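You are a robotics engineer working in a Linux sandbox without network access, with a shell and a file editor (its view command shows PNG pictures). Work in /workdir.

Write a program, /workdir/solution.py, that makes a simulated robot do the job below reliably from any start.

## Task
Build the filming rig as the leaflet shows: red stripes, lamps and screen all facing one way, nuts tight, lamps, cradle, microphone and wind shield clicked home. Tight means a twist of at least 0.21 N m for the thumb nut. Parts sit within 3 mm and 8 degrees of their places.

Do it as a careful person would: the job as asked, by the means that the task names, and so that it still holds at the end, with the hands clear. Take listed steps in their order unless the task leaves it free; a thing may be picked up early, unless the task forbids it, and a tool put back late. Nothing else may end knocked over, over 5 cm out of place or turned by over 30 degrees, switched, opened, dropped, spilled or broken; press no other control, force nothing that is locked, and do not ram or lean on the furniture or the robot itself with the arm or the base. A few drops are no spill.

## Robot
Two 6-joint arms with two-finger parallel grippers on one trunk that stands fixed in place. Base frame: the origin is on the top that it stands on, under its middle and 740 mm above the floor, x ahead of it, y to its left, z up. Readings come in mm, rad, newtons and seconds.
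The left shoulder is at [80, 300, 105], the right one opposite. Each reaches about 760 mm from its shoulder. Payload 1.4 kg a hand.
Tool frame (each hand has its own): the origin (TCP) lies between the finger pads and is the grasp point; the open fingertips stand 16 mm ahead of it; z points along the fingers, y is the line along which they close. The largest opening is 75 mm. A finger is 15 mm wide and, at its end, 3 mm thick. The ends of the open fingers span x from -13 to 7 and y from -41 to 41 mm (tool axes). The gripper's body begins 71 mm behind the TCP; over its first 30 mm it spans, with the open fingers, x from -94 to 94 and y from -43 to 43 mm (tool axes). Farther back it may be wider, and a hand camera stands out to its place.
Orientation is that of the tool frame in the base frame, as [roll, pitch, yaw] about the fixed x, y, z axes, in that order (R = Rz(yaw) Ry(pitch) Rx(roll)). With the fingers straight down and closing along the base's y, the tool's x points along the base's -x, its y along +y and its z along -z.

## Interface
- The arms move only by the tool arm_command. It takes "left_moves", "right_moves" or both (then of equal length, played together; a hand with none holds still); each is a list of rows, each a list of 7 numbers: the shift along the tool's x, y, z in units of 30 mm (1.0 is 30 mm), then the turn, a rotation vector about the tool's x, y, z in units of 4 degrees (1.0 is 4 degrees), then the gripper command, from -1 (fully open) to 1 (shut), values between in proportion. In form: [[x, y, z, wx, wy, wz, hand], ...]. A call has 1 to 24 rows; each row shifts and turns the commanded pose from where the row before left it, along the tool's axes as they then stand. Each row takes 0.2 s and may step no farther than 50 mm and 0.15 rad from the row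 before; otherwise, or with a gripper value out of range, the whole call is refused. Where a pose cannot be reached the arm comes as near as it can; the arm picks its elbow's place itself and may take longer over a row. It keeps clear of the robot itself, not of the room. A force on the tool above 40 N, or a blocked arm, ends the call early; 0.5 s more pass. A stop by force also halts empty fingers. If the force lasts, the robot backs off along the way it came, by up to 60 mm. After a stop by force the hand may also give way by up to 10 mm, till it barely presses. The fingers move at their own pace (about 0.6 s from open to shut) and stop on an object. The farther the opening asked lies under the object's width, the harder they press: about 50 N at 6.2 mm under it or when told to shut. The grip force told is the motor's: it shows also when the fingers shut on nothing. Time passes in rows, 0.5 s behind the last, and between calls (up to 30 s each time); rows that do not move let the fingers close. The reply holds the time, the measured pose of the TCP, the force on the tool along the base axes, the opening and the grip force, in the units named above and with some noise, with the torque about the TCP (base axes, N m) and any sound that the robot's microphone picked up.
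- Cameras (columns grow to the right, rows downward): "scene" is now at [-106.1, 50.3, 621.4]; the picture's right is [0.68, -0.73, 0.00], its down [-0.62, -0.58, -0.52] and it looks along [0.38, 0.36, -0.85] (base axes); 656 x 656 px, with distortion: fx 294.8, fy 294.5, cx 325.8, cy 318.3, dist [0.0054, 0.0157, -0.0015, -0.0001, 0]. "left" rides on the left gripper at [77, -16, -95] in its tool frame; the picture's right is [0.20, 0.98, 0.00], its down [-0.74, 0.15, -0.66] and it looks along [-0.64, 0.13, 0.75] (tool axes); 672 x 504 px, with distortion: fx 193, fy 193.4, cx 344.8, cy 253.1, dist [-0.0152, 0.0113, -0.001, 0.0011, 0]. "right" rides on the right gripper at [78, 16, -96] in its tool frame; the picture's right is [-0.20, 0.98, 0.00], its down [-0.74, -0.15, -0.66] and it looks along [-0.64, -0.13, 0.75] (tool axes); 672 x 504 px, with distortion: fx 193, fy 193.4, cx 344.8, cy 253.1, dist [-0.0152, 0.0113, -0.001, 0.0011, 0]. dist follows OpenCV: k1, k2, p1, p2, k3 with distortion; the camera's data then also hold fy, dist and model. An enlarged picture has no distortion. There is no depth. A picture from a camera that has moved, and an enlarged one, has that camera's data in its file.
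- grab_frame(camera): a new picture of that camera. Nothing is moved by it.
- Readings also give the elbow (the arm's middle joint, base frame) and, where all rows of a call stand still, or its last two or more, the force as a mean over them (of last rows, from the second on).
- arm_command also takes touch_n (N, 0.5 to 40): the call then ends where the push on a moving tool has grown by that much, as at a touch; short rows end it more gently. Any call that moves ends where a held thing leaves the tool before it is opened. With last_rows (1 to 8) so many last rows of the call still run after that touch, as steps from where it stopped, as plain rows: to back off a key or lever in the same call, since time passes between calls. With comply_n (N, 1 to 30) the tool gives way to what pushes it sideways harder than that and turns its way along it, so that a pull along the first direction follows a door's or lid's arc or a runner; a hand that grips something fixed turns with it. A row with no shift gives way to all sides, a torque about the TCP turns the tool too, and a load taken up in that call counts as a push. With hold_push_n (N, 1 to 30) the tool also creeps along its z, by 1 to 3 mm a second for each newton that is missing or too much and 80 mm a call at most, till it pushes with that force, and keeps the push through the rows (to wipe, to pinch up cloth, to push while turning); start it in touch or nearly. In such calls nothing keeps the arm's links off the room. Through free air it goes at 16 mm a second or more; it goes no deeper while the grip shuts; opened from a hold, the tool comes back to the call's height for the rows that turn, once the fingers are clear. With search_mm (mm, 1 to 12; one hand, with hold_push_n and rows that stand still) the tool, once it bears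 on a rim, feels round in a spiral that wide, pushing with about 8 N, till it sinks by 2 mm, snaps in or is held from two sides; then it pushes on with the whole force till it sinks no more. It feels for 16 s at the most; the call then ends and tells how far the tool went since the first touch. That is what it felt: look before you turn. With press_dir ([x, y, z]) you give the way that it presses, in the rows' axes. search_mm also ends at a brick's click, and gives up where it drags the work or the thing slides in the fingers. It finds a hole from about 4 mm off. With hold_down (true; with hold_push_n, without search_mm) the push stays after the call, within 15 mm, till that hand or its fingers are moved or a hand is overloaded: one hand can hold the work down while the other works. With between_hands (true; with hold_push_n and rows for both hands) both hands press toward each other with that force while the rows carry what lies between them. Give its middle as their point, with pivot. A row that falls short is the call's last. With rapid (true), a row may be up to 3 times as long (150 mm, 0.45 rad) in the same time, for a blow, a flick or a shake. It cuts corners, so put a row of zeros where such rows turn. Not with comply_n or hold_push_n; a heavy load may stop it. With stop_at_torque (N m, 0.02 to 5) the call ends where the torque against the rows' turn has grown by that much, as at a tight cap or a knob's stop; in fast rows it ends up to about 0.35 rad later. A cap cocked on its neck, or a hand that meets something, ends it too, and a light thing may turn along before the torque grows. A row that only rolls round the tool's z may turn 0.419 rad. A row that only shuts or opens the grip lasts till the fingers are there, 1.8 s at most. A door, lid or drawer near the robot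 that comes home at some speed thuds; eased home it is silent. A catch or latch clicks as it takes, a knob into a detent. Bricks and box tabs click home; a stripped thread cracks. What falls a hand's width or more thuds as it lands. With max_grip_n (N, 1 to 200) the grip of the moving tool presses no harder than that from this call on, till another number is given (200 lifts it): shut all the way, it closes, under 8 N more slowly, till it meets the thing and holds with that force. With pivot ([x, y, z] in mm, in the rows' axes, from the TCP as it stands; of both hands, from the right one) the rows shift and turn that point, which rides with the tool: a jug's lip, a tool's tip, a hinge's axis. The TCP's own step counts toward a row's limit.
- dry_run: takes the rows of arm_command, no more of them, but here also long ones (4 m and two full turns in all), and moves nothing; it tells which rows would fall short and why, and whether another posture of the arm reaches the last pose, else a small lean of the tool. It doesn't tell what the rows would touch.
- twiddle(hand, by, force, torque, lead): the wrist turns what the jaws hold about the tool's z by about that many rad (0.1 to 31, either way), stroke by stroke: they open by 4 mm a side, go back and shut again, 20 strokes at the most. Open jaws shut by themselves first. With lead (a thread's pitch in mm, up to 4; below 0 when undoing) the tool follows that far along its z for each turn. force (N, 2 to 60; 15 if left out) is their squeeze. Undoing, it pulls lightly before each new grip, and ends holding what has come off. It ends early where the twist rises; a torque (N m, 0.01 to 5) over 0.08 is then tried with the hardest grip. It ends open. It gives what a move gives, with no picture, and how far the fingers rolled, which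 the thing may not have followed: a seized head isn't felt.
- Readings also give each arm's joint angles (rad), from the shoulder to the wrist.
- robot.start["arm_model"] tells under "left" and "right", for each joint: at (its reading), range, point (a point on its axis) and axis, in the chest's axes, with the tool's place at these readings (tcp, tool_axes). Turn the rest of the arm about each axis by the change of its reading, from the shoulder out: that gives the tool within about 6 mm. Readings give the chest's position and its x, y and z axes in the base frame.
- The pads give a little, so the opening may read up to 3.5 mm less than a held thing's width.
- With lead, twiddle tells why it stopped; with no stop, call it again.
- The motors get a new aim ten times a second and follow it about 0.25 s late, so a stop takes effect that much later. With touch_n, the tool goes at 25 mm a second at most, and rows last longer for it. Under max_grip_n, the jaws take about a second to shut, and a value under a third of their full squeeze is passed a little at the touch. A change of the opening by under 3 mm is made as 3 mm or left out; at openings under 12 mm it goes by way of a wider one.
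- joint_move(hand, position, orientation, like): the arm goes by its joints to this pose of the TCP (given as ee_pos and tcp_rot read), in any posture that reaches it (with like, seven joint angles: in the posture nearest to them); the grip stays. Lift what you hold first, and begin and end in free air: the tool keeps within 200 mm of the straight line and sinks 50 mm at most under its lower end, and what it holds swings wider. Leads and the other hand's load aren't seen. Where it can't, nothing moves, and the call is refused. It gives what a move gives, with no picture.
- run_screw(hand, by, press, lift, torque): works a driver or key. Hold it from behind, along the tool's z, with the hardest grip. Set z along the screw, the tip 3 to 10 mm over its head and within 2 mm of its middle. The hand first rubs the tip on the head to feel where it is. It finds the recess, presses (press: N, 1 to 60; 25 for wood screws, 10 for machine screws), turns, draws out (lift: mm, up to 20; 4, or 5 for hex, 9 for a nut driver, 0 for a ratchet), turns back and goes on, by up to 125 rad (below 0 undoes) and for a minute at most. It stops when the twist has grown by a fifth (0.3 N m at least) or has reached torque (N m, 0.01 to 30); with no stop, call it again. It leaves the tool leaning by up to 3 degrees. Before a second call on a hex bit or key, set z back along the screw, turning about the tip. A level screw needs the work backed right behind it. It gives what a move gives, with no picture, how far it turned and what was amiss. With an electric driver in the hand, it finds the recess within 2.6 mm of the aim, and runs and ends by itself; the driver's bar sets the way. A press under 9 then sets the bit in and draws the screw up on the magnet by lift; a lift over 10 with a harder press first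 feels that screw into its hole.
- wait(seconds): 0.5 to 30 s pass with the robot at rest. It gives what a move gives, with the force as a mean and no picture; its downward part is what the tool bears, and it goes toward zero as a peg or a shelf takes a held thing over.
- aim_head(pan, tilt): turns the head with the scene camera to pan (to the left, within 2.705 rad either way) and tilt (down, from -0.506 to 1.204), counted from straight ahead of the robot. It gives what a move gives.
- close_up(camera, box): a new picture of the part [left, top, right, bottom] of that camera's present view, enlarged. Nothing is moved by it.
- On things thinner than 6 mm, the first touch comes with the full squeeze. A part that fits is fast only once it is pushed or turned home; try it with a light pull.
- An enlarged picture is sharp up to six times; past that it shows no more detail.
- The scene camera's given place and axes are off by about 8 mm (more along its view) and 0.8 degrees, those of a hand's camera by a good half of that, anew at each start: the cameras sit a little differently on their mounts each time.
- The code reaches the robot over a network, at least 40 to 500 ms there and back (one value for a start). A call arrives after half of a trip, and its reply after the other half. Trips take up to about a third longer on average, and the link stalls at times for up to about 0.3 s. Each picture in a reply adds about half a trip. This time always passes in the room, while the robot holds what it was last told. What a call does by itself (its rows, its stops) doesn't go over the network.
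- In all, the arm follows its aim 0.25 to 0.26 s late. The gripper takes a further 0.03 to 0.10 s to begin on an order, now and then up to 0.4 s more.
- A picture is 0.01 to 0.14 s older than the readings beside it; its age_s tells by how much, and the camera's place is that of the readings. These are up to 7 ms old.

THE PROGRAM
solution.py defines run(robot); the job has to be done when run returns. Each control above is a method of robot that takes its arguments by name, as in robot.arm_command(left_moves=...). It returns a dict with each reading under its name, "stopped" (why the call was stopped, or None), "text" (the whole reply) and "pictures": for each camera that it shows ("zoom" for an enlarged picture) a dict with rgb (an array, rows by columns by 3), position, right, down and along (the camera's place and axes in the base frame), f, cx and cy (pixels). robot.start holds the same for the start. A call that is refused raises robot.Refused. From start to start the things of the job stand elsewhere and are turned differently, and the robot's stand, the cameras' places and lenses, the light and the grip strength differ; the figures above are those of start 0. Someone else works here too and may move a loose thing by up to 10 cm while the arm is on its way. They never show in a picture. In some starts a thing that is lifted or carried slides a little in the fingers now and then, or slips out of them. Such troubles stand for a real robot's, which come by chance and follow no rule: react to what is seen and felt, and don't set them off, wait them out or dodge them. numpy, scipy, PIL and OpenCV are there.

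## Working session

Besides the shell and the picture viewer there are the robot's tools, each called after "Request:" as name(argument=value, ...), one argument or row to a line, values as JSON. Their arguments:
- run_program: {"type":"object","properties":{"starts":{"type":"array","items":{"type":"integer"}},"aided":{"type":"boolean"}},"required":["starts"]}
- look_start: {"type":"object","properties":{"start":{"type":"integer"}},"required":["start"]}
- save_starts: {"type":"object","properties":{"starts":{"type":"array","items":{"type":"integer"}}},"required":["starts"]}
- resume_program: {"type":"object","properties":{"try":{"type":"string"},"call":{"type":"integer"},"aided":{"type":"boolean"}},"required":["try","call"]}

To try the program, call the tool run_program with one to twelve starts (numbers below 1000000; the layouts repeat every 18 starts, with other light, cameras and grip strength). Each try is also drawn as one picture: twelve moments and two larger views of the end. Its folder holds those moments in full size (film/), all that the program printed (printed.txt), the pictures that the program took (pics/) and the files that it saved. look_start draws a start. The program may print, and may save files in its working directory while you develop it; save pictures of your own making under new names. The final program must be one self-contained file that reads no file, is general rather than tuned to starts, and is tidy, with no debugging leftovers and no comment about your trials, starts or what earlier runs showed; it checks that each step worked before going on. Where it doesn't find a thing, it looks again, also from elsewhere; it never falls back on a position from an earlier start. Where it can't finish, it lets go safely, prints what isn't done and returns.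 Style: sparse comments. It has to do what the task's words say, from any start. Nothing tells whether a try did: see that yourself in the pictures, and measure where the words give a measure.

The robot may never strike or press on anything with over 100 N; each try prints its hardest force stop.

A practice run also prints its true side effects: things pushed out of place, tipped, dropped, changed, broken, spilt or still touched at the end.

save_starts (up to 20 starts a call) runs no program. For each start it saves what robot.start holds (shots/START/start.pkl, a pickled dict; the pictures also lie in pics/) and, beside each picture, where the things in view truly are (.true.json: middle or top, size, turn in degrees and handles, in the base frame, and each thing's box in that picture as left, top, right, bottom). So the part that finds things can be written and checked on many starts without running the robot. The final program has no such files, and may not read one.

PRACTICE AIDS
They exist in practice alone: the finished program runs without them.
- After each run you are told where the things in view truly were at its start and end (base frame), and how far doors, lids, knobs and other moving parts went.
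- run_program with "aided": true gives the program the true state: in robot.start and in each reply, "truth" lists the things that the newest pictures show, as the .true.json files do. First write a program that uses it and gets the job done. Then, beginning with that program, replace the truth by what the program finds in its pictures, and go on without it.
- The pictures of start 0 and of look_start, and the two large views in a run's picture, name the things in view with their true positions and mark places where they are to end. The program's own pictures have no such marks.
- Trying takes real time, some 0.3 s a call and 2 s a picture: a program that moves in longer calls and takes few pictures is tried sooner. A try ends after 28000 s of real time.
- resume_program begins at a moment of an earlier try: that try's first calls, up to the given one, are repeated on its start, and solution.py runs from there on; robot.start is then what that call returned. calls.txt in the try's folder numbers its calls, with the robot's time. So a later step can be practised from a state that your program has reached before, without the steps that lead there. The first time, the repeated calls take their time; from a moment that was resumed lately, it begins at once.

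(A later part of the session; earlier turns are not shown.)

```bash
cd /workdir && cat src/50*.py src/65*.py
```

```text
class Body:
    """A thing whose pose is known relative to its parent; local is None until it has been found."""

    def __init__(self, kind, slot, parent=None, local=None):
        self.kind, self.shape, self.slot = kind, SHAPES[kind], slot
        self.parent, self.local, self.share, self.misses = parent, local, np.nan, 0
        self.astray = None      # where it was last seen, once it has fallen
        self.homes = []         # (parent, local) of its slot and its seat
        self.top = self.shape.corners[:, 2].max()

    @property
    def pose(self):
        return self.local if self.parent is None else self.parent.pose @ self.local

    @property
    def corners(self):
        return apply(self.pose, self.shape.corners)

    @property
    def middle(self):
        return apply(self.pose, self.shape.middle)

    @property
    def root(self):
        return self if self.parent is None else self.parent.root

    def known_homes(self):
        return [parent.pose @ local for parent, local in self.homes if parent.root.local is not None]


class Limb:
    """Where an arm truly is: its readings, corrected by offsets, sag, a fading drift and a tilted stand."""
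    DRIFT = np.array([0.15, 0.15, 0.15, 0.25, 0.25, 0.25]) * DEG

    def __init__(self, world, chain, side):
        self.side = side
        self.world, self.chain, self.q, self.errors = world, chain, chain.at, np.zeros((4, 6))
        later = bool(world.limbs)
        self.slot = world.grow(np.r_[np.array([3 * later, 3, 3, 3, 3, 3, 0, 0.2, 0.2, 1, 1, 0]) * DEG, self.DRIFT,
                                     8 * later, 8 * later, 4, DEG, DEG, 0])
        world.limbs.append(self)
        self.tool = world.add("tool", local=self.tool_at(self.q))
        self.camera = world.add("camera", self.tool, chain.mount, 4.5, 0.3)
        self.fingers = [world.add(f"{side} finger {k}", self.tool, frame()) for k in (-1, 1)]

    def bend(self, q):
        return self.errors[0] + self.errors[1] * self.chain.load(q) + self.errors[2]

    def stand(self):
        return twisted(frame(), self.errors[3], self.chain.foot)

    def tool_at(self, q):
        return self.stand() @ self.chain.forward(q + self.bend(q))[0]

    def joints_for(self, poses, seed=None):
        """The joint readings at which the tool truly has these poses."""
        true = self.chain.solve(inv(self.stand()) @ np.reshape(poses, (-1, 4, 4)), seed)
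        return true - self.bend(true - self.bend(true))

    def update(self, reading, angles):
        q = self.chain.solve(reading, np.take(angles, self.chain.JOINTS), np.inf)[0]
        self.fade(np.exp(-norm(q - self.q) / 0.6))
        self.q, self.tool.local = q, self.tool_at(q)

    def fade(self, keep):
        cov, drift = self.world.cov, slice(self.slot.start + 12, self.slot.start + 18)
        self.errors = self.errors * np.c_[[1, 1, keep, 1]]
        cov[drift] *= keep
        cov[:, drift] *= keep
        cov[drift, drift] += np.diag(self.DRIFT ** 2 * (1 - keep ** 2))

    def open_to(self, gap):
        for finger, sign in zip(self.fingers, (-1, 1)):
            finger.local = frame(EY * sign * gap / 2)

    def motion(self):
        _, points, axes = self.chain.forward(self.q + self.bend(self.q))
        joints = np.c_[np.cross(points, axes), axes].T
        return np.c_[joints, joints * self.chain.load(self.q), joints, carrier(frame(self.chain.foot))]


class World:
    """One Kalman filter over the arms' errors, the cameras' mounts and the poses of all things."""

    def __init__(self):
        self.cov, self.limbs, self.bodies = np.zeros((0, 0)), [], []

    def grow(self, sigma):
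        self.cov = block_diag(self.cov, np.diag(np.square(sigma)))
        return slice(len(self.cov) - len(sigma), len(self.cov))

    def add(self, kind, parent=None, local=None, shift=0, turn=0):
        body = Body(kind, self.grow(np.zeros(6)), parent, local)
        self.bodies.append(body)
        self.loosen(body, shift, turn)
        return body

    def known(self):
        return [b for b in self.bodies if b.root.local is not None]

    def things(self, but=None):
        """What is known to stand about, without the hands and their loads."""
        return [b for b in self.known() if b.root.kind != "tool" and b is not but]

    def stand_ins(self):
        """A part that is astray may still be in its slot or seat."""
        return [Body(b.kind, None, None, home) for b in self.bodies
                if b.local is None and b.astray is not None for home in b.known_homes()]

    def family(self, body):
        return [body] + [b for child in self.bodies if child.parent is body for b in self.family(child)]

    def loosen(self, body, shift, turn, axes=None):
        """Adds doubt to a body's pose, in mm and degrees, in its own frame or in the given one."""
        root = np.diag(np.r_[np.broadcast_to(shift, 3), np.broadcast_to(turn, 3) * DEG])
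        if axes is not None:
            root = carrier(inv(body.pose) @ axes) @ root
        self.cov[body.slot, body.slot] += root @ root.T

    def put(self, body, parent, local, shift, turn):
        """Forgets where a body was and sets it at a place."""
        body.parent, body.local = parent, local
        self.cov[body.slot], self.cov[:, body.slot] = 0, 0
        self.loosen(body, shift, turn)

    def attach(self, body, parent):
        """Hands a body over to another parent, with all that is known of its pose."""
        change = np.eye(len(self.cov))
        change[body.slot] = np.linalg.solve(carrier(body.pose), self.motion(body) - self.motion(parent))
        body.local = body.pose if parent is None else inv(parent.pose) @ body.pose
        body.parent = parent
        self.cov = change @ self.cov @ change.T

    def motion(self, body):
        """How a body's twist about the base frame's origin follows from a change of the state."""
        G = np.zeros((6, len(self.cov)))
        while body is not None:
            G[:, body.slot] = carrier(body.pose)
            for limb in self.limbs:
                if body is limb.tool:
                    G[:, limb.slot] = limb.motion()
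            body = body.parent
        return G

    def relative(self, body, other, point):
        """How a body shifts at a point, and turns, relative to another one as the state changes."""
        return carrier(frame(-np.asarray(point))) @ (self.motion(body) - self.motion(other))

    def nudge(self, change):
        for b in self.known():
            b.local = b.local @ frame(change[b.slot][:3], rot(change[b.slot][3:]))
        for limb in self.limbs:
            limb.errors = limb.errors + change[limb.slot].reshape(4, 6)
            limb.tool.local = limb.tool_at(limb.q)

    def measure(self, rows, miss, sigma):
        """Takes in that rows @ (change of state) is miss."""
        gain = np.linalg.solve(rows @ self.cov @ rows.T + np.diag(np.square(sigma)), rows @ self.cov).T
        self.cov = self.cov - gain @ rows @ self.cov
        self.nudge(gain @ miss)

    def save(self):
        return self.cov.copy(), [limb.errors for limb in self.limbs], [(b.parent, b.local) for b in self.bodies]

    def restore(self, saved):
        self.cov = saved[0].copy()
        for limb, errors in zip(self.limbs, saved[1]):
            limb.errors = errors
        for b, (parent, local) in zip(self.bodies, saved[2]):
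            b.parent, b.local = parent, local

    def ways(self, bodies, camera):
        """The few independent changes of state, one sigma each, that move these bodies in the picture."""
        sigma = np.sqrt(np.diag(self.cov).clip(1e-14))
        values, vectors = np.linalg.eigh(self.cov / np.outer(sigma, sigma))
        root = sigma[:, None] * vectors * np.sqrt(values.clip(0))
        moves = np.vstack([self.relative(b, camera, b.middle)
                           * np.repeat([1, np.ptp(b.shape.corners, axis=0).max() / 2], 3)[:, None] for b in bodies])
        _, size, directions = np.linalg.svd(moves @ root, full_matrices=False)
        return root @ directions[size > 0.03].T

    def fit(self, view, bodies):
        """Fits bodies to a picture's edges; returns how much of their outlines was found, 0 to 1."""
        first, ways = self.save(), self.ways(bodies, view.camera)
        blockers = [b for b in self.known() if b is not view.camera and "finger" not in bodies[0].kind]
        z, scatter = np.zeros(ways.shape[1]), np.eye(ways.shape[1])
        rng = np.random.default_rng(0)
        for turn in range(5):
            e = Edges(view, bodies, blockers)
            if len(e.uv) < 12:
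                self.restore(first)
                return np.nan
            moves = np.array([(self.motion(b) - self.motion(view.camera)) @ ways for b in bodies])
            J = np.einsum("ij,ijk->ik", e.jacobian(), moves[e.owner])
            sigma = norm(J @ scatter, axis=1)
            scale = view.f[0] / e.depth
            last = turn == 4 or turn > 0 and np.median(sigma / scale) < 0.7
            e.measure(3 * sigma + 2 + 0.5 * scale)
            fine = np.maximum(0.9 * e.step, 0.3 * scale)
            per_edge = np.bincount(e.edge)[e.edge]
            weight = 1 / ((0.5 * e.step) ** 2 + per_edge * (0.15 ** 2 + (0.15 * scale) ** 2))
            vote = per_edge ** -0.5

            def score(dz, width):
                return e.match(dz @ J.T, width)[1] @ vote - 0.25 * ((z + dz) ** 2).sum(1)

            dz, tries = np.zeros((1, len(z))), int(np.clip(200 * np.median(sigma / scale), 700, 4000))
            for narrow in () if last else (1, 0.4):
                draws = narrow * rng.normal(size=(tries, len(z))) @ scatter.T + dz[rng.integers(len(dz), size=tries)]
                draws = np.vstack([dz, draws])
                dz = draws[np.argsort(-score(draws, fine + 0.25 * narrow * sigma))[:12]]
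            dz = np.vstack([dz, np.zeros_like(z)])
            for loose in (0.3, 0.2, 0.12, 0.06, 0.03, 0, 0, 0):
                where, agree = e.match(dz @ J.T, fine + loose * sigma)
                w = agree * weight
                H = (J.T * w[:, None]) @ J + np.eye(len(z))
                dz = np.linalg.solve(H, ((w * where) @ J - z)[..., None])[..., 0]
            best = score(dz, fine).argmax()
            z, cov = z + dz[best], np.linalg.inv(H[best])
            scatter = np.linalg.cholesky(3 * cov + 0.25 ** (2 * turn + 2) * np.eye(len(z)))
            self.restore(first)
            self.nudge(ways @ z)
            if last:
                break
        self.cov = self.cov - ways @ (np.eye(len(z)) - cov) @ ways.T
        return float(e.match(J @ dz[best], 1.3 * fine)[1] @ vote / vote.sum())


@dataclass(eq=False)
class Grasp:
    pose: np.ndarray        # the tool's, in the part's frame
    width: float
    cost: float = 0
    drop: float = 0         # how far the part is left to slide home by itself
    final: bool = False     # whether it is meant for setting the part in

    def turned(self, turn):
        return replace(self, pose=frame(yaw=turn) @ self.pose)


@dataclass(eq=False)
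class Part:
    """How a kind of part is held and set in."""
    grasps: list            # those that suit its seat
    pinches: list           # (axis, width, points) of all places where it can be held at all
    entry: float            # height over its seat at which it enters what takes it
    turns: tuple = (0,)     # turns about its axis that change nothing
    clicks: bool = False
    soft: bool = False
    rim: float = 0          # how far a wall beside the entry stands higher

    @cache
    def any_grasps(self, shape):
        """All grasps that keep the part ahead of the gripper's body and its camera."""
        grasps = [Grasp(frame(point, np.roll(np.eye(3), axis - 1, 0) @ rot(EY * angle * DEG)) @ frame(-tip * EZ, yaw=flip),
                        width, tip / 6 + norm(np.subtract(point, points[0])) / 60)
                  for axis, width, points in self.pinches for point in points
                  for angle in ANY_TURN for flip in (0, 180) for tip in (0, 6, 10, 13, 15.2)]
        return [grasp for grasp in grasps if apply(inv(grasp.pose), shape.corners)[:, 2].min() > -66]


def holds(width, points, headings, tilts, drops=(0,)):
    """Earlier points, small tilts and short drops are preferred."""
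    return [Grasp(tool_pose(point, heading, tilt), width, 0.6 * rank + abs(tilt) / 12 + drop / 8, drop, True)
            for rank, point in enumerate(points) for heading in headings for tilt in tilts for drop in drops]


def spots(xs, ys, zs):
    return list(product(*map(np.atleast_1d, (xs, ys, zs))))


ANY_TURN, FLATS, ALONG, ACROSS = tuple(range(0, 360, 15)), tuple(range(0, 360, 30)), (0, 180), (-90, 90)
PARTS = {
    "remote": Part(holds(29.5, [(0, 0, 19)], ACROSS, (0, 10, -10, 20)),
                   [(0, 29.5, spots(0, (0, 16, -16), 9)), (1, 49.2, spots(0, 0, 9))], 5.5),
    "microphone": Part(holds(21.8, spots(0, 0, (44, 50)), (0,), (0, 10, 20)),
                       [(1, 21.8, spots(0, 0, (35, 20, 50)))], 12, ANY_TURN, clicks=True),
    "shield": Part(holds(34, [(0, 0, 24)], (0,), (0, 10, 20, 30)),
                   [(1, 34, spots(0, 0, (20, 9, 28)))], 23, ANY_TURN, clicks=True, soft=True),
    "tube": Part(holds(21.8, spots(0, 0, (50, 60)), (0,), range(0, 45, 5), (0, 15, 30)),
                 [(1, 21.8, spots(0, 0, (40, 15, 65)))], 110, ANY_TURN),
    "bar": Part(holds(35.6, spots(0, (0, 25, -25, 45, -45, 60, -60), 19), ACROSS, range(-10, 25, 5)),
                [(0, 35.6, spots(0, (0, 45, -45), 7)), (2, 14, spots(0, (30, -30), 7))], 30),
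    "nut": Part(holds(29, spots(0, 0, (19, 17)), (0,), range(0, 50, 5), (8,)), [(1, 29, spots(0, 0, 10))], 16.5, FLATS),
    "cradle": Part(holds(59.8, [(-7, 0, 69), (-8, 0, 72)], ALONG, range(-10, 45, 5))
                   + holds(19.6, [(0, 0, 34)], ACROSS, range(-20, 35, 5)),
                   [(0, 19.6, spots(0, 0, 24)), (1, 19.6, spots(0, 0, 22)), (1, 59.8, spots(-7, 0, 66)),
                    (0, 17.2, spots(0, (40, -40, 62, -62), 42)), (2, 15.5, spots(-5, (45, -45), 44))], 12, clicks=True),
    "lamp": Part(holds(53.6, spots(0, 0, (52, 58, 46, 64)) + [(6, 0, 64)], ALONG, range(-10, 45, 5)),
                 [(1, 53.6, spots((3, -4, 10), 0, (47, 32, 62))), (0, 35.7, spots(-8, 0, (42, 52))),
                  (2, 49.6, spots(0, (18, -18), 47)), (1, 18, spots(0, 0, 17))], 12, clicks=True),
    "battery": Part(holds(35.6, [(-1, 0, 51), (0, 0, 45)], ALONG, range(-10, 55, 5), (0, 4, 11))
                    + holds(11.7, spots(0, 0, (52, 46)), ACROSS, range(-45, 70, 5), (4, 11)),
                    [(1, 35.6, spots(0, 0, (27, 10, 44))), (0, 11.7, spots(0, (0, 9, -9), (27, 10, 44))),
                     (2, 53.9, spots(0, 0, 27))], 28, rim=10),
    "filter": Part(holds(45.6, spots(-2, 0, (55, 48)), ALONG, range(-10, 55, 5), (8, 15))
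                   + holds(3.4, spots(0, 0, (57, 50)), ACROSS, range(-45, 70, 5), (8, 15)),
                   [(1, 45.6, spots(0, 0, (31, 12, 50))), (0, 3.4, spots(0, (0, 13, -13), (31, 10, 52))),
                    (2, 61.9, spots(0, 0, 31))], 46),
    "phone": Part(holds(8.4, spots(0, (0, 20, -20, 45, -45, 58, -58), (56, 42)), ACROSS, range(-45, 80, 5)),
                  [(0, 8.4, spots(0, (0, 30, -30, 56, -56), (54, 17))), (2, 70.6, spots(0, (0, 28, -28), 35.3))], 19, rim=15),
}
MEETINGS = [(340, 0, 180), (320, -60, 200), (380, 60, 160), (300, 20, 240)]
FAR = 65    # how far short of a part the other hand first stops, its errors being unknown there


def strain(arm, goals, slack=0, press_at=None):
    """How awkward pairs of tool poses are, each a grasp and the way out of it; inf where out of reach."""
    costs, likely = np.full(len(goals), np.inf), goals[:, 0, 2, 2] < 0.3
    if likely.any():
        q = arm.joints_for(goals[likely]).reshape(-1, 2, 6)
        room, gap = arm.chain.room(q), np.nan_to_num(arm.chain.self_gap(q), nan=-99).min(1)
        fits = (room[:, 0] + slack > 1.5) & (room[:, 1] + slack > -1.5) & (gap + slack > 3)
        room = room.min(1)
        cost = (12 - room).clip(0) / 4 + (2 - room).clip(0) + (20 - gap).clip(0) / 10 + np.abs(q[..., 5]).max(1) ** 2 / 3
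        cost += np.abs(q[:, 0, 4] - np.pi / 2)
        if press_at is not None:
            pressing = arm.chain.self_gap(q[:, 0] + arm.lead_for(q[:, 0], 22, press_at))
            cost += np.nan_to_num(3 - pressing).clip(0) / 2
        for snag in arm.snags:
            cost += 4 * (np.abs((goals[likely, 0] - snag) * (300, 300, 300, 1)).max((1, 2)) < 110)
        costs[likely] = np.where(fits, cost, np.inf)
    return costs


class Holds:
    """One arm's grasps on a part at one pose, where it is picked up or, with an entry, set in."""

    def __init__(self, arm, body, grasps, pose, entry=None, slack=0):
        self.arm, self.body, self.grasps, self.pose, self.entry, self.slack = arm, body, grasps, pose, entry, slack
        self.room = Obstacles(arm.world.things(but=body))
        goals = [[shifted(pose @ grasp.pose, rise * EZ) for rise in self.rises(grasp)[::2]] for grasp in grasps]
        press_at = pose[:3, 3] if entry is not None and PARTS[body.kind].clicks else None
        self.floor = strain(arm, np.reshape(goals, (-1, 2, 4, 4)), slack, press_at) + [grasp.cost / 2 for grasp in grasps]

    def rises(self, grasp):
        return (0, 45, 15) if self.entry is None else (grasp.drop, (grasp.drop + self.entry) / 2, self.entry + 3)

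    def cost(self, k):
        grasp = self.grasps[k]
        points = apply(grasp.pose, self.arm.opened(grasp.width + (16 if self.entry is None else 8))[0])
        gap = min(self.room.gap(apply(self.pose, points) + rise * EZ, 8) for rise in self.rises(grasp))
        if self.entry is None:
            gap = min(gap, *(self.body.shape.distance(points + rise * self.pose[2, :3], 8) + 2 for rise in (0, 15)))
        return self.floor[k] + (8 - gap) / 4 + max(0, 3 - gap) if gap + self.slack > 0.8 else np.inf

    def best(self, among):
        """The least cost among some of the grasps, and which one has it."""
        best = np.inf, -1
        for k in sorted(among, key=self.floor.__getitem__):
            if self.floor[k] >= best[0]:
                break
            best = min(best, (self.cost(k), k))
        return best


def variants(part):
    """A part's grasps in all of its turns, and the indices of each one's turns."""
    grasps = [grasp.turned(turn) for grasp in part.grasps for turn in part.turns]
    return grasps, np.arange(len(grasps)).reshape(len(part.grasps), -1)


def choose_grasp(arm, body, end):
    """The grasp that serves both ends of a part's way best, if there is one."""
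    part = PARTS[body.kind]
    grasps, groups = variants(part)
    ends = Holds(arm, body, grasps, body.pose), Holds(arm, body, grasps, end, part.entry)
    floor = sum(holds.floor[groups].min(1) for holds in ends)
    best = np.inf, None
    for group in np.argsort(floor):
        if floor[group] >= best[0]:
            break
        (pick_cost, k), (place_cost, _) = (holds.best(groups[group]) for holds in ends)
        if pick_cost + place_cost < best[0]:
            best = pick_cost + place_cost, grasps[k]
    return best[1]


def unlike(grasps, count, usable):
    """The first usable grasps that differ from each other."""
    found, poses = [], np.zeros((0, 4, 4))
    for grasp in grasps:
        if len(found) < count and (np.abs((poses - grasp.pose) * (25, 25, 25, 1)).max((1, 2)) > 9).all():
            if grasp := usable(grasp):
                found.append(grasp)
                poses = np.vstack([poses, grasp.pose[None]])
    return found


def stand_off(body, grasp):
    """How far a hand has to draw back from a grasp for its fingertips to clear the part."""
    points = apply(inv(grasp.pose), body.shape.skin)
    return 20 - points[np.abs(points[:, 0]) < 25, 2].min()


class Relay:
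    """Plans how a part passes from hand to hand till one of them can set it in."""

    def __init__(self, arms, body, end, margin):
        self.other, self.body, self.part, self.end = dict(zip(arms, arms[::-1])), body, PARTS[body.kind], end
        self.room, self.margin, self.meetings_left = Obstacles(arms[0].world.things(but=body)), margin, 80
        self.grasps = self.part.any_grasps(SHAPES[body.kind])

    def from_table(self):
        """The arm that is to pick the part up, and its grasp; None if there is no way."""
        for hops in (1, 2):
            for arm in reversed(self.other):
                if link := self.link(arm, self.picks(arm), hops):
                    return arm, link[0]

    def from_hand(self, arm, grasp):
        """The other hand's grasp, and the part's pose where they meet; None if there is no way."""
        if link := self.link(arm, (grasp,), 1) or self.link(arm, (grasp,), 2):
            return link[1:]

    @cache
    def picks(self, arm):
        up = self.body.pose[2, :3]
        grasps = [grasp.turned(turn) for turn in self.part.turns for axis in [up @ rot(EZ * turn * DEG)]
                  for grasp in self.grasps if axis @ grasp.pose[:3, 2] < -0.65 and abs(axis @ grasp.pose[:3, 1]) < 0.5]
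        grasps = [replace(g, cost=2 * g.cost + 8 * abs(up @ g.pose[:3, 1]) + 5 * (1 + up @ g.pose[:3, 2])) for g in grasps]
        holds = Holds(arm, self.body, grasps, self.body.pose)
        index = {grasps[k]: k for k in np.argsort(holds.floor) if holds.floor[k] < np.inf}
        return tuple(unlike(index, 25, lambda g: (cost := holds.cost(index[g])) < np.inf and replace(g, cost=cost)))

    @cache
    def middles(self, arm):
        grasps = sorted((g for g in self.grasps if g.cost < 2.2), key=lambda g: g.cost)
        grasps = unlike(grasps, 250, lambda g: self.slides_off(arm, g) and g)
        return [grasp.turned(turn) for grasp in grasps for turn in self.part.turns if turn in (0, 30, 60, 90, 120, 150)]

    @cache
    def ends(self, arm):
        grasps, groups = variants(self.part)
        holds = Holds(arm, self.body, grasps, self.end, self.part.entry)
        rated = [replace(grasp, cost=holds.best(group)[0]) for grasp, group in zip(self.part.grasps, groups)]
        return [grasp.turned(turn) for grasp in rated if grasp.cost < np.inf for turn in self.part.turns if turn % 30 == 0]

    @cache
    def link(self, giver, givens, hops):
        """The best grasp to pass on, the one to take the part with, and the part's pose meanwhile."""
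        taker = self.other[giver]
        takens = self.ends(taker) if hops == 1 else self.middles(taker) if self.ends(giver) else []
        if not givens or not takens:
            return None
        a, b = (np.array([[*apply(g.pose, (-25, 0, -100)), g.cost] for g in grasps]) for grasps in (givens, takens))
        apart = norm(a[:, None, :3] - b[:, :3], axis=2)
        costs = np.where(apart > 110, a[:, 3:] + 1.5 * b[:, 3] + (190 - apart).clip(0) / 25, np.inf)
        for k in np.argsort(costs, None)[:min(1500, np.isfinite(costs).sum())]:
            given, taken = givens[k // len(b)], takens[k % len(b)]
            if self.get_along(giver, given, taker, taken) and (hops == 1 or self.link(taker, (taken,), 1)):
                if (pose := self.meeting(giver, given, taker, taken)) is not None:
                    return given, taken, pose

    @cache
    def slides_off(self, arm, grasp):
        points = arm.opened(grasp.width + 16)[0]
        return all(self.body.shape.distance(apply(grasp.pose, points - back * EZ), 3) > 1.5 for back in (0, 15, 30))

    def get_along(self, giver, given, taker, taken):
        """Whether one hand can come and the other one go without touching."""
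        if not (self.slides_off(giver, given) and self.slides_off(taker, taken)):
            return False
        T = inv(given.pose) @ taken.pose

        def apart(margin, coming, going, taker_open=16, giver_open=12):
            points = apply(T, taker.opened(taken.width + taker_open)[0] - coming * EZ) + going * EZ
            return giver.opened(given.width + giver_open)[1].gap(points, margin, table=False) >= margin

        return (all(apart(self.margin, *step) for step in ((0, 0), (15, 0), (0, 15), (35, 0), (0, 35)))
                and all(apart(2, *step) for step in ((0, 0, 0, 0), (0, 0, 16, 0), (15, 0, 16, 0), (0, 0, 0, 12), (0, 15, 0, 12)))
                and apart(25, stand_off(self.body, taken) + FAR, 0))

    def meeting(self, giver, given, taker, taken):
        self.meetings_left -= 1
        if self.meetings_left < 0:
            return None
        poses = self.offers(giver) @ frame(R=given.pose[:3, :3].T) @ frame(-(given.pose[:3, 3] + taken.pose[:3, 3]) / 2)
        costs, hands = np.zeros(len(poses)), [cloud([self.body], self.body.pose)]
        for arm, grasp, away in ((taker, taken, FAR), (giver, given, 15)):
            way = np.array([grasp.pose, grasp.pose @ frame(-(stand_off(self.body, grasp) + away) * EZ)])
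            left = np.isfinite(costs)
            costs[left] += strain(arm, poses[left, None] @ way, -8)
            hands += [apply(T, arm.opened(grasp.width + 16)[0]) for T in way]
        hands = np.vstack(hands)
        for k in np.argsort(costs)[:min(60, np.isfinite(costs).sum())]:
            if self.room.gap(apply(poses[k], hands), 25) >= 25:
                return poses[k]

    @cache
    def offers(self, arm):
        return np.array([tool_pose(point, arm.bearing(np.array(point)) + swing, tilt) @ frame(yaw=roll)
                         for point in MEETINGS for swing in range(-60, 61, 20) for tilt in range(0, 106, 15)
                         for roll in range(-100, 101, 25)])
```

```bash
cd /workdir && cat src/40*.py src/70*.py
```

```text
def pose_in(reply, side):
    return frame(reply[side + "_ee_pos"], Rotation.from_euler("xyz", reply[side + "_tcp_rot"]).as_matrix())


class Chain:
    """An arm's kinematics, for many postures at once."""
    JOINTS = [0, 1, 3, 4, 5, 6]

    def __init__(self, start, side):
        model, chest = start["arm_model"][side], np.array(start["chest position"])
        self.mount = inv(pose_in(start, side)) @ pose_of(start["pictures"][side])
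        self.at, self.range, point, axis = (np.array(model[key], float)[self.JOINTS]
                                            for key in ("at", "range", "point", "axis"))
        self.point, self.axis = point + chest, unit(axis)
        self.tool = frame(model["tcp"] + chest, Rotation.from_matrix(np.transpose(model["tool_axes"])).as_matrix())
        self.foot = self.point[0] * (1, 1, 0)
        self.range[2, 0] = 26 * DEG     # a straight elbow is hard to steer

    def forward(self, q):
        """The tool's pose, and a point on each joint's axis with its direction."""
        q = np.asarray(q, float)
        T = np.tile(np.eye(4), q.shape[:-1] + (1, 1))
        points, axes = [], []
        for i, (point, axis) in enumerate(zip(self.point, self.axis)):
            points.append(T[..., :3, :3] @ point + T[..., :3, 3])
            axes.append(T[..., :3, :3] @ axis)
            K, angle = np.cross(np.eye(3), axis), (q[..., i] - self.at[i])[..., None, None]
            turn = np.tile(np.eye(4), q.shape[:-1] + (1, 1))
            turn[..., :3, :3] += np.sin(angle) * K + (1 - np.cos(angle)) * (K @ K)
            turn[..., :3, 3] = point - turn[..., :3, :3] @ point
            T = T @ turn
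        return T @ self.tool, np.stack(points, -2), np.stack(axes, -2)

    def guess(self, goals):
        """Rough joint angles, with the elbow up."""
        wrist = goals[:, :3] @ (-44, 0, -165, 1) - self.foot
        bearing, reach = np.arctan2(wrist[:, 1], wrist[:, 0]), norm(wrist[:, :2], axis=1)
        roll = wrap(np.arctan2(-goals[:, 0, 1], goals[:, 1, 1]) - bearing, 2 * np.pi)
        tilt = np.arctan2((goals[:, :2, 2] * unit(wrist[:, :2])).sum(1), -goals[:, 2, 2])
        shoulder, elbow, mirror = (reach - 275) / 270, 1.85 - (reach - 285) / 240, np.sign(self.axis[0, 2])
        return np.c_[mirror * bearing, shoulder, elbow, np.pi - tilt - shoulder - elbow, 0 * roll + np.pi / 2, -mirror * roll]

    def solve(self, goals, seed=None, within=0.1):
        """Joint angles for each goal, whatever the joints' ranges; NaN where the arm is too short."""
        goals = np.reshape(goals, (-1, 4, 4))
        q = np.array(np.broadcast_to(self.guess(goals) if seed is None else seed, (len(goals), 6)))
        for _ in range(25):
            T, points, axes = self.forward(q)
            miss = np.c_[goals[:, :3, 3] - T[:, :3, 3], 200 * rotvec(goals[:, :3, :3] @ T[:, :3, :3].swapaxes(1, 2))]
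            if np.abs(miss).max() < 0.005:
                break
            J = np.concatenate([np.cross(axes, T[:, None, :3, 3] - points), 200 * axes], 2)
            step = np.linalg.solve(J @ J.swapaxes(1, 2) + 25 * np.eye(6), J @ miss[..., None])[..., 0]
            q += step / np.maximum(1, np.abs(step).max(1, keepdims=True) / 0.5)
            q[:, 2] = np.maximum(q[:, 2], 0.1)
        return np.where(np.abs(miss).max(1, keepdims=True) < within, q, np.nan)

    def room(self, q):
        """How far the joints are from their limits, in degrees; the elbow's count half."""
        room = np.minimum(q - self.range[:, 0], self.range[:, 1] - q) * (1, 1, 0.5, 1, 1, 1)
        return np.nan_to_num(room.min(-1), nan=-9) / DEG

    def load(self, q):
        """A rough measure of gravity's torque at each joint, in N m."""
        T, points, axes = self.forward(q)
        hand = T[..., :3, :3] @ (-40, 0, -110) + T[..., :3, 3]
        lumps = [(points[..., 1:3, :].mean(-2), 13, 1), (points[..., 2:4, :].mean(-2), 10, 2),
                 (points[..., 4, :], 4.5, 3), (points[..., 5, :], 4, 4), (hand, 6, 5)]
        return sum((np.cross(at[..., None, :] - points, -EZ * weight / 1000) * axes).sum(-1) * (np.arange(6) <= joint)
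                   for at, weight, joint in lumps)

    def self_gap(self, q):
        """How much room the camera and the gripper's body have from the arm's foot and upper arm."""
        T, points, _ = self.forward(q)
        marks = np.array([self.mount[:3, 3]] + [(x, y, -85) for x in (-85, -40, 0) for y in (-35, 35)])
        marks = marks @ T[..., :3, :3].swapaxes(-1, -2) + T[..., None, :3, 3]
        gaps = []
        for a, b, radius in ((points[..., 1:2, :], points[..., 2:3, :], (62,) + (76,) * 6),
                             (self.foot, self.foot + 105 * EZ, (83,) + (93,) * 6)):
            along = np.clip(((marks - a) * (b - a)).sum(-1) / ((b - a) ** 2).sum(-1), 0, 1)
            gaps.append((norm(marks - a - along[..., None] * (b - a), axis=-1) - radius).min(-1))
        return np.minimum(*gaps)


PITCH = 1.25
PUSHES = (8, 13, 19, 25, 30, 34)


class Seat:
    """Where a part is to end, on the thing that takes it."""

    def __init__(self, body, parent, place):
        self.body, self.parent, self.place, self.part = body, parent, place, PARTS[body.kind]
        self.turn, self.clicked, self.stuck, self.misses = 0, False, False, 0
        body.homes.append((parent, self.local))

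    @property
    def local(self):
        return frame(self.place, yaw=self.turn)

    @property
    def pose(self):
        return self.parent.pose @ self.local

    @property
    def aim(self):
        """After a few misses the part is aimed beside where the seat is seen, each time another way."""
        n = max(0, self.misses - 1)
        way = np.array([np.cos(2.4 * n), np.sin(2.4 * n) * (1.8 if self.body.kind == "phone" else 1)])
        return way * 0.8 * np.sqrt(n % 9)

    def offset(self):
        """How far the part is off to the side where it enters, and how high it is."""
        T = inv(self.pose) @ self.body.pose
        return np.r_[apply(T, EZ * max(0, self.part.entry - T[2, 3]))[:2], T[2, 3]]

    def entered(self):
        T = inv(self.pose) @ self.body.pose
        faces_right = len(self.part.turns) > 1 or abs(yaw_of(T)) < 8
        return norm(T[:2, 3]) < 3.5 and lean_of(T) < 8 and faces_right and -4 < T[2, 3] < max(4, self.part.entry - 2)

    def goal(self, arm, height, aside=(0, 0)):
        """The tool's pose that holds the part at a height over the seat."""
        aside = self.aim + aside
        pose = self.pose @ frame((*aside, height)) @ inv(self.body.local)
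        mouth = apply(self.pose, (*aside, max(height, self.part.entry)))
        return arm.leaned(pose, mouth, self.pose[:3, 1] if self.body.kind in ("bar", "phone") else None)


class Builder(Scene):
    def steps(self):
        base, bar, lamps = self.base, self.bar, self.lamps
        yield Seat(self.remote, base, (*BRACKET, 13.5))
        yield Seat(self.microphone, base, (*SOCKET, 14))
        yield Seat(self.shield, self.microphone, (0, 0, 57))
        yield from (Seat(tube, base, (*post, 12)) for tube, post in zip(self.tubes, POSTS))
        yield Seat(bar, base, (-40, 0, 92))
        yield from (Seat(nut, base, (*post, 106)) for nut, post in zip(self.nuts, POSTS))
        yield Seat(self.cradle, bar, (0, 0, 2))
        yield from (Seat(lamp, bar, (0, y, 2)) for lamp, y in zip(lamps, (135, -135)))
        yield from (Seat(battery, lamp, (-16.5, 0, 34)) for battery, lamp in zip(self.batteries, lamps))
        yield from (Seat(filter_, lamp, (12.4, 0, 26)) for filter_, lamp in zip(self.filters, lamps))
        yield Seat(self.phone, self.cradle, (0, 0, 40))

    def install(self, seat, tries=10):
        body = seat.body
        for attempt in range(tries):
            for arm in self.arms:
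                arm.snags = arm.snags + [arm.errand] if attempt > 1 else []
            try:
                if attempt:
                    self.recover(body)
                if attempt == 6 and (arm := self.holder(body)):
                    self.put_down(arm, body)
                    self.lose(body)
                self.locate(seat.parent.root)
                self.locate(body.root)
                if not self.holder(body) and (seat.stuck or not seat.entered()):
                    self.pick(seat)
                if self.holder(body):
                    self.set_in(self.ready_hand(seat), seat)
                else:
                    self.look_at(self.left, body)
                return self.screw_down(self.left, seat) if body.kind == "nut" else self.finish(seat)
            except Lost:
                raise
            except Trouble as trouble:
                print(f"Trouble with the {body.kind}: {trouble}.")
        raise Trouble(f"the {body.kind} cannot be set in")

    def recover(self, body):
        """Gets the hands, and the part if it is still held, clear of all else."""
        if (holder := self.holder(body)) and not holder.holds:
            self.lose(body)
        holder = self.holder(body)
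        for arm in self.arms:
            if arm is not holder:
                if arm.width or arm.squeeze > 1.5:
                    arm.grip(arm.gap + 12)
                if arm.clearance(arm.pose) < 12:
                    with suppress(Trouble):
                        if holder:
                            arm.draw_back(60)
                        else:
                            arm.rise(40)
        if holder:
            self.lift(holder, body)

    def park(self):
        for body in self.world.bodies:
            if body.kind in PARTS and self.holder(body):
                with suppress(Trouble):
                    self.recover(body)
                    if arm := self.holder(body):
                        self.put_down(arm, body)
        for arm in (self.right, self.left):
            if norm(between(arm.pose, arm.home)[:3]) > 40:
                with suppress(Trouble):
                    arm.travel(arm.home)

    def approach(self, arm, goal, height):
        """Goes to goal(height) and looks; the right hand, whose errors are less known, first looks from higher up."""
        self.make_way(arm)
        if arm is self.right:
            with suppress(Trouble):
                arm.travel(goal(height + 45))
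                self.look(arm)
        arm.travel(goal(height))
        self.look(arm)

    # Picking up

    def plan_pick(self, seat):
        if grasp := choose_grasp(self.left, seat.body, seat.pose):
            return self.left, grasp
        self.calibrate_right()
        if grasp := choose_grasp(self.right, seat.body, seat.pose):
            return self.right, grasp
        for relay in self.relays(seat, 6, seat.body.pose[2, 2] < -0.5):
            if plan := relay.from_table():
                return plan
        # The part has to be laid down another way first.
        places = {arm: self.free_spot(arm, seat.body) for arm in self.arms}
        plans = {(arm, grasp): grasp.cost + way_down(arm, seat.body, grasp, places[arm])[0]
                 for arm in self.arms for grasp in relay.picks(arm)}
        if min(plans.values(), default=np.inf) == np.inf:
            raise Trouble("there is no way to hold it")
        return min(plans, key=plans.get)

    def relays(self, seat, margin, overturned):
        """The way to the seat and, for an overturned part, the one to a spot where it can be set on its feet."""
        yield Relay(self.arms, seat.body, seat.pose, margin)
        if overturned:
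            yield Relay(self.arms, seat.body, self.free_spot(self.right, seat.body), margin)

    def pick(self, seat):
        """Looks from above the planned grasp, planning anew while the part is not where it was thought."""
        body, unseen = seat.body, 0

        def above(margin):
            pose = body.pose @ grasp.pose
            pose = shifted(pose, (body.corners[:, 2].max() - pose[2, 3] + 18 + margin) * EZ)
            return arm.leaned(pose, pose[:3, 3])

        def as_planned():
            change = between(planned, body.pose)
            return not body.root.misses and norm(change[:3]) < 12 and (len(seat.part.turns) > 1 or norm(change[3:]) < 12 * DEG)

        for _ in range(5):
            self.locate(body.root)
            (arm, grasp), planned = self.plan_pick(seat), body.pose
            arm.aim_fingers(grasp.width + 16)
            self.approach(arm, above, 12)
            if as_planned():
                arm.move(above(3))
                arm.learn()
                self.close_look(arm, body)
                if not self.sees(arm, body):
                    unseen += 1
                    if unseen % 2 == 0 and not body.root.misses:
                        self.lose(body)
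                elif as_planned():
                    self.seize(arm, body, grasp, EZ)
                    self.lift(arm, body)
                    return self.look(arm)
        raise Trouble("it is not seen clearly")

    def seize(self, arm, body, grasp, back):
        """Stops short of the grasp for a last look, and shuts the fingers on the part."""
        arm.move(shifted(body.pose @ grasp.pose, 4 * back))
        arm.learn()
        self.close_look(arm, body)
        if not self.sees(arm, body, least=0.36):
            raise Trouble("it is not between the fingers")
        arm.settle(body.pose @ grasp.pose, within=1, tries=2)
        if np.ptp(body.corners[:, 2]) < 10 and not self.holder(body):
            arm.move(body.pose @ grasp.pose, push=3)
        soft = PARTS[body.kind].soft
        arm.grip(0, grasp.width, 7 if soft else 200)
        if not arm.holds or not -3.5 - 9 * soft < arm.gap - grasp.width < 3.5:
            raise Trouble("the fingers missed it")
        self.take_hold(arm, body, grasp)

    def take_hold(self, arm, body, grasp):
        """The pads centre the part between them and set it square."""
        world = self.world
        arm.grasp, body.astray, body.misses = grasp, None, 0
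        world.attach(body, arm.tool)
        world.loosen(body, (0.3, 3, 0.3), (4, 0.7, 4), arm.pose)
        R = arm.pose[:3, :3]
        miss = between(body.pose @ grasp.pose, arm.pose)
        rows = world.relative(body, arm.tool, arm.pose[:3, 3])
        ways = np.array([np.r_[R[:, 1], 0, 0, 0], np.r_[0, 0, 0, R[:, 0]], np.r_[0, 0, 0, R[:, 2]]])
        world.measure(ways @ rows, ways @ miss, (0.2, 0.4 * DEG, 0.4 * DEG))

    def lift(self, arm, body):
        """Lifts a part clear, and again if its weight has sagged the arm."""
        room = Obstacles(self.world.things())
        for _ in range(2):
            points = cloud([body], frame())
            if rise := next((rise for rise in range(0, 130, 5) if room.gap(points + rise * EZ) > 10), 130):
                arm.rise(rise + 5)
                arm.learn(25)

    def let_go(self, arm, body):
        arm.grip(arm.grasp.width + 10)
        if arm.grasp.final:
            arm.rise(body.corners[:, 2].max() - arm.pose[2, 3] + 26)
        else:
            arm.draw_back(stand_off(body, arm.grasp) + 10)

    def put_down(self, arm, body):
        """Sets a part down on a free spot."""
        cost, rest = way_down(arm, body, replace(arm.grasp, pose=inv(body.local)), self.free_spot(arm, body), 3)
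        if cost == np.inf:
            raise Trouble("there is no way to put it down")
        goal = rest @ inv(body.local)
        self.make_way(arm)
        arm.travel(shifted(goal, 25 * EZ))
        self.look(arm)
        goal = rest @ inv(body.local)
        arm.settle(shifted(goal, 6 * EZ), tries=1)
        arm.move(shifted(goal, -EZ), step=3)
        self.world.put(body, None, rest, 3, 3)
        body.astray = body.pose
        self.let_go(arm, body)

    # Changing hands

    def ready_hand(self, seat):
        """Passes a part from hand to hand till one holds it so that it can be set in."""
        body = seat.body
        for _ in range(3):
            arm, seat.turn = self.holder(body), 0
            arm.grasp = held = replace(arm.grasp, pose=inv(body.local), cost=0)
            ways = list(product(seat.part.turns, sorted({grasp.drop for grasp in seat.part.grasps})))
            grasps = [replace(held, drop=drop, cost=drop / 8).turned(turn) for turn, drop in ways]
            cost, k = Holds(arm, body, grasps, seat.pose, seat.part.entry, 2.5 * held.final).best(range(len(grasps)))
            if cost < np.inf:
                seat.turn, held.drop = ways[k]
                return arm
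            self.calibrate_right()
            plans = (relay.from_hand(arm, held) for relay in self.relays(seat, 3.5, held.pose[2, 2] > 0.5))
            if not (plan := next(filter(None, plans), None)):
                break
            self.hand_over(arm, body, *plan)
        self.put_down(self.holder(body), body)
        raise Trouble("it has to be picked up anew")

    def hand_over(self, giver, body, grasp, pose):
        taker, back = self.other(giver), stand_off(body, grasp)
        self.make_way(giver)
        giver.travel(pose @ inv(body.local))
        self.look(giver)
        taker.aim_fingers(grasp.width + 16)
        taker.travel(body.pose @ grasp.pose @ frame(-(back + FAR) * EZ), wary=True)
        self.look(taker)
        for away in (back + 25, back):
            if not self.sees(taker, body, 12):
                raise Trouble("the other hand does not see it")
            taker.settle(body.pose @ grasp.pose @ frame(-away * EZ), tries=1)
            self.close_look(taker, body)
        self.seize(taker, body, grasp, -taker.pose[:3, 2])
        giver.grip(giver.grasp.width + 12)
        giver.draw_back(stand_off(body, giver.grasp) + 10)
        taker.learn(25)
        self.make_way(taker)
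        self.look(taker)

    # Setting in

    def set_in(self, arm, seat):
        body, part, planned = seat.body, seat.part, seat.pose
        arm.heard, seat.stuck = "", False
        self.approach(arm, partial(seat.goal, arm), part.entry + part.rim + 16)
        if seat.parent.root.misses or norm(between(planned, seat.pose)[:3]) > 15:
            raise Trouble("its seat is not where it was")
        for _ in range(4):
            self.line_up(arm, seat)
            if self.lower(arm, seat):
                break
            seat.misses += 1
        else:
            raise Trouble("it does not go in")
        with suppress(Trouble):
            for force in () if arm.grasp.drop else PUSHES[1:] if part.clicks and not part.soft else (4,):
                if "snap" not in arm.heard:
                    arm.move(seat.goal(arm, max(0, seat.offset()[2] - 2)), push=force, at=seat.pose[:3, 3])
            arm.move(seat.goal(arm, seat.offset()[2]))
        seat.clicked = "snap" in arm.heard
        self.world.put(body, seat.parent, seat.local @ frame(7.4 * EZ * (body.kind == "nut")), (0.3, 0.3, 0.5), 0.7)
        self.let_go(arm, body)
        self.look(arm)

    def line_up(self, arm, seat):
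        top = seat.part.entry + seat.part.rim
        for height in (top + 7, top + 4):
            arm.move(seat.goal(arm, height), step=6)
            arm.learn()
            self.close_look(arm, seat.body, height - seat.part.entry + 5)
            if seat.body is self.phone:     # the hand's camera sees it only end on
                self.look_with_head(seat.body)
        if seat.parent.root.share < 0.45:
            seat.parent.root.misses += 1
            raise Trouble("its seat is not seen")
        for _ in range(4):
            arm.move(seat.goal(arm, top + 2))
            arm.learn()
            if norm(seat.offset()[:2] - seat.aim) < 0.7:
                break

    def lower(self, arm, seat):
        """Lowers a part step by step, feeling round in widening circles wherever it is held up."""
        end = arm.grasp.drop + 2 * seat.part.clicks
        while (height := seat.offset()[2]) > end + 3:
            goal = max(end - 2, height - 11)
            arm.move(seat.goal(arm, goal), step=2.5)
            if (height := seat.offset()[2]) > max(goal + 4, end + 3):
                for radius in (2, 3.5, 5):
                    turn = np.arange(16) * np.pi / 6 + radius
                    circle = radius * np.r_[0.5, np.ones(13), 0.5, 0] * [np.cos(turn), np.sin(turn)]
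                    path = [(height - 3.5, aside) for aside in circle.T] + [(max(end - 2, height - 7), (0, 0))]
                    arm.follow([seat.goal(arm, *step) for step in path])
                    if seat.offset()[2] < min(end + 5, seat.part.entry - 1.3):
                        return True
                    if seat.offset()[2] < max(height - 2.5, end + 3):
                        break
                else:
                    return False
        return True

    def finish(self, seat):
        """Sees that a part is home, and presses on it if it is not."""
        body = seat.body
        for presses_left in (2, 1, 0):
            if seat.clicked or (height := self.height_of(seat)) < 3 and not seat.part.clicks:
                break
            if presses_left:
                self.press_on(seat, PUSHES if seat.part.clicks else (3, 7))
            elif height > 4:
                seat.stuck = True
                raise Trouble("it sticks")
            elif seat.part.clicks:
                print(f"The {body.kind} looks to be home, but no click was heard.")
        self.world.put(body, seat.parent, seat.local, 0.3, 0.7)

    def height_of(self, seat):
        body = seat.body
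        self.world.loosen(body, (0.8, 0.8, 6), (1.5, 1.5, 0))
        self.close_look(self.looker, body, -8)
        if not (self.sees(self.looker, body, 5, 10) and seat.entered()):
            self.lose(body)
            raise Trouble("it is not in its place")
        return seat.offset()[2]

    def press_on(self, seat, forces):
        """Presses on top of a part with the shut fingers, harder each time, till it clicks."""
        body = seat.body
        corners = body.shape.corners
        top = corners[corners[:, 2] > body.top - 0.1]
        top = np.r_[(top.min(0) + top.max(0))[:2] / 2, body.top]
        poses = [Grasp(tool_pose(top, heading, tilt) @ frame(-16 * EZ), 0, tilt / 5 + 2 * abs(np.sin(heading * DEG)))
                 for heading in ANY_TURN for tilt in range(0, 45, 5)]
        for arm in (self.looker, self.other(self.looker)):
            cost, k = Holds(arm, body, poses, body.pose, 10).best(range(len(poses)))
            if cost < np.inf:
                break
        else:
            return
        self.make_way(arm)
        arm.travel(shifted(body.pose @ poses[k].pose, 14 * EZ))
        self.close_look(arm, body)
        arm.grip(2)
        pose, arm.heard = body.pose @ poses[k].pose, ""
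        arm.settle(shifted(pose, 8 * EZ), within=1.5)
        with suppress(Trouble):
            arm.move(pose, step=3)
            for force in forces:
                if "snap" not in arm.heard:
                    arm.move(pose, push=force, at=apply(pose, 16 * EZ))
        seat.clicked = "snap" in arm.heard
        arm.move(shifted(pose, 15 * EZ))
        arm.aim_fingers(50)
        arm.rise(10)
        self.look(arm)

    # The nuts; headings count from the line between the arm's foot and the post

    def over_nut(self, arm, seat, heading, height):
        at = seat.pose[:3, 3] + (height + 19) * EZ
        return arm.leaned(tool_pose(at, arm.bearing(at) + heading, 0), at - 10 * EZ)

    def swing(self, arm, seat, heading, height, **options):
        """Turns the hand about the post, ending at a height of the nut over its seat."""
        now = arm.tool_at(arm.target)
        start = wrap(np.arctan2(-now[0, 1], now[1, 1]) / DEG - arm.bearing(seat.pose[:3, 3])), now[2, 3] - seat.pose[2, 3] - 19
        path = np.linspace(start, (heading, height), int(abs(heading - start[0]) / 7.5) + 2)[1:]
        arm.follow([self.over_nut(arm, seat, *step) for step in path], **options)

    @contextmanager
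    def gripping(self, arm, seat, heading):
        """Turns the open hand back, sees how high the nut is, and holds it there meanwhile."""
        nut, base = seat.body, seat.parent
        self.swing(arm, seat, heading, seat.offset()[2])
        arm.sync()
        self.close_look(arm, nut, 8)
        height = np.clip(seat.offset()[2], 0, 9)
        if norm(between(arm.pose, self.over_nut(arm, seat, heading, height))[:3]) > 2.5:
            arm.move(self.over_nut(arm, seat, heading, height))
        arm.grip(0, 29)
        if abs(arm.gap - 29) > 2.5:
            raise Trouble("the fingers missed it")
        self.world.attach(nut, arm.tool)
        try:
            yield height
        finally:
            local = frame(seat.place + np.clip(seat.offset()[2], 0, 9) * EZ, yaw=yaw_of(inv(base.pose) @ nut.pose))
            self.world.put(nut, base, local, (0.2, 0.2, 1), (0.3, 0.3, 8))
            arm.grip(42)

    def screw_down(self, arm, seat):
        """Turns a nut down its post, stroke by stroke, till it is tight."""
        self.make_way(arm)
        arm.aim_fingers(42)
        arm.travel(self.over_nut(arm, seat, 75, 34))
        self.look(arm)
        height = self.height_of(seat)
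        arm.move(self.over_nut(arm, seat, 75, height), step=6)
        for _ in range(30):
            resists = True
            with self.gripping(arm, seat, 75) as height, suppress(Trouble):
                self.swing(arm, seat, -75, height - PITCH * 150 / 360 - 0.5, stop_at_torque=0.3)
                resists = arm.twist(-EZ, seat.pose[:3, 3]) > 0.4
            if resists and self.tighten(arm, seat):
                return arm.rise(35)
        raise Trouble("it does not come tight")

    def tighten(self, arm, seat):
        """Turns on in small steps till the twist is ample, or stays high while the pads slip."""
        twists = []
        with self.gripping(arm, seat, 45) as height:
            for heading in range(40, -45, -5):
                self.swing(arm, seat, heading, height)
                twists.append(arm.twist(-EZ, seat.pose[:3, 3]))
                if tight := twists[-1] > 0.7 or sum(twist > 0.47 for twist in twists) > 4:
                    break
            arm.move(arm.pose)
        if tight and height > 2.5:
            raise Trouble("it jams above the bar")
        return tight


def run(robot):
    builder = Builder(robot)
    to_do = list(builder.steps())
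    try:
        builder.survey()
        while to_do:
            builder.install(to_do[0])
            to_do.pop(0)
    except Trouble as trouble:
        print(f"Stopped: {trouble}. Not in place: {', '.join(seat.body.kind for seat in to_do)}.")
    builder.park()
```

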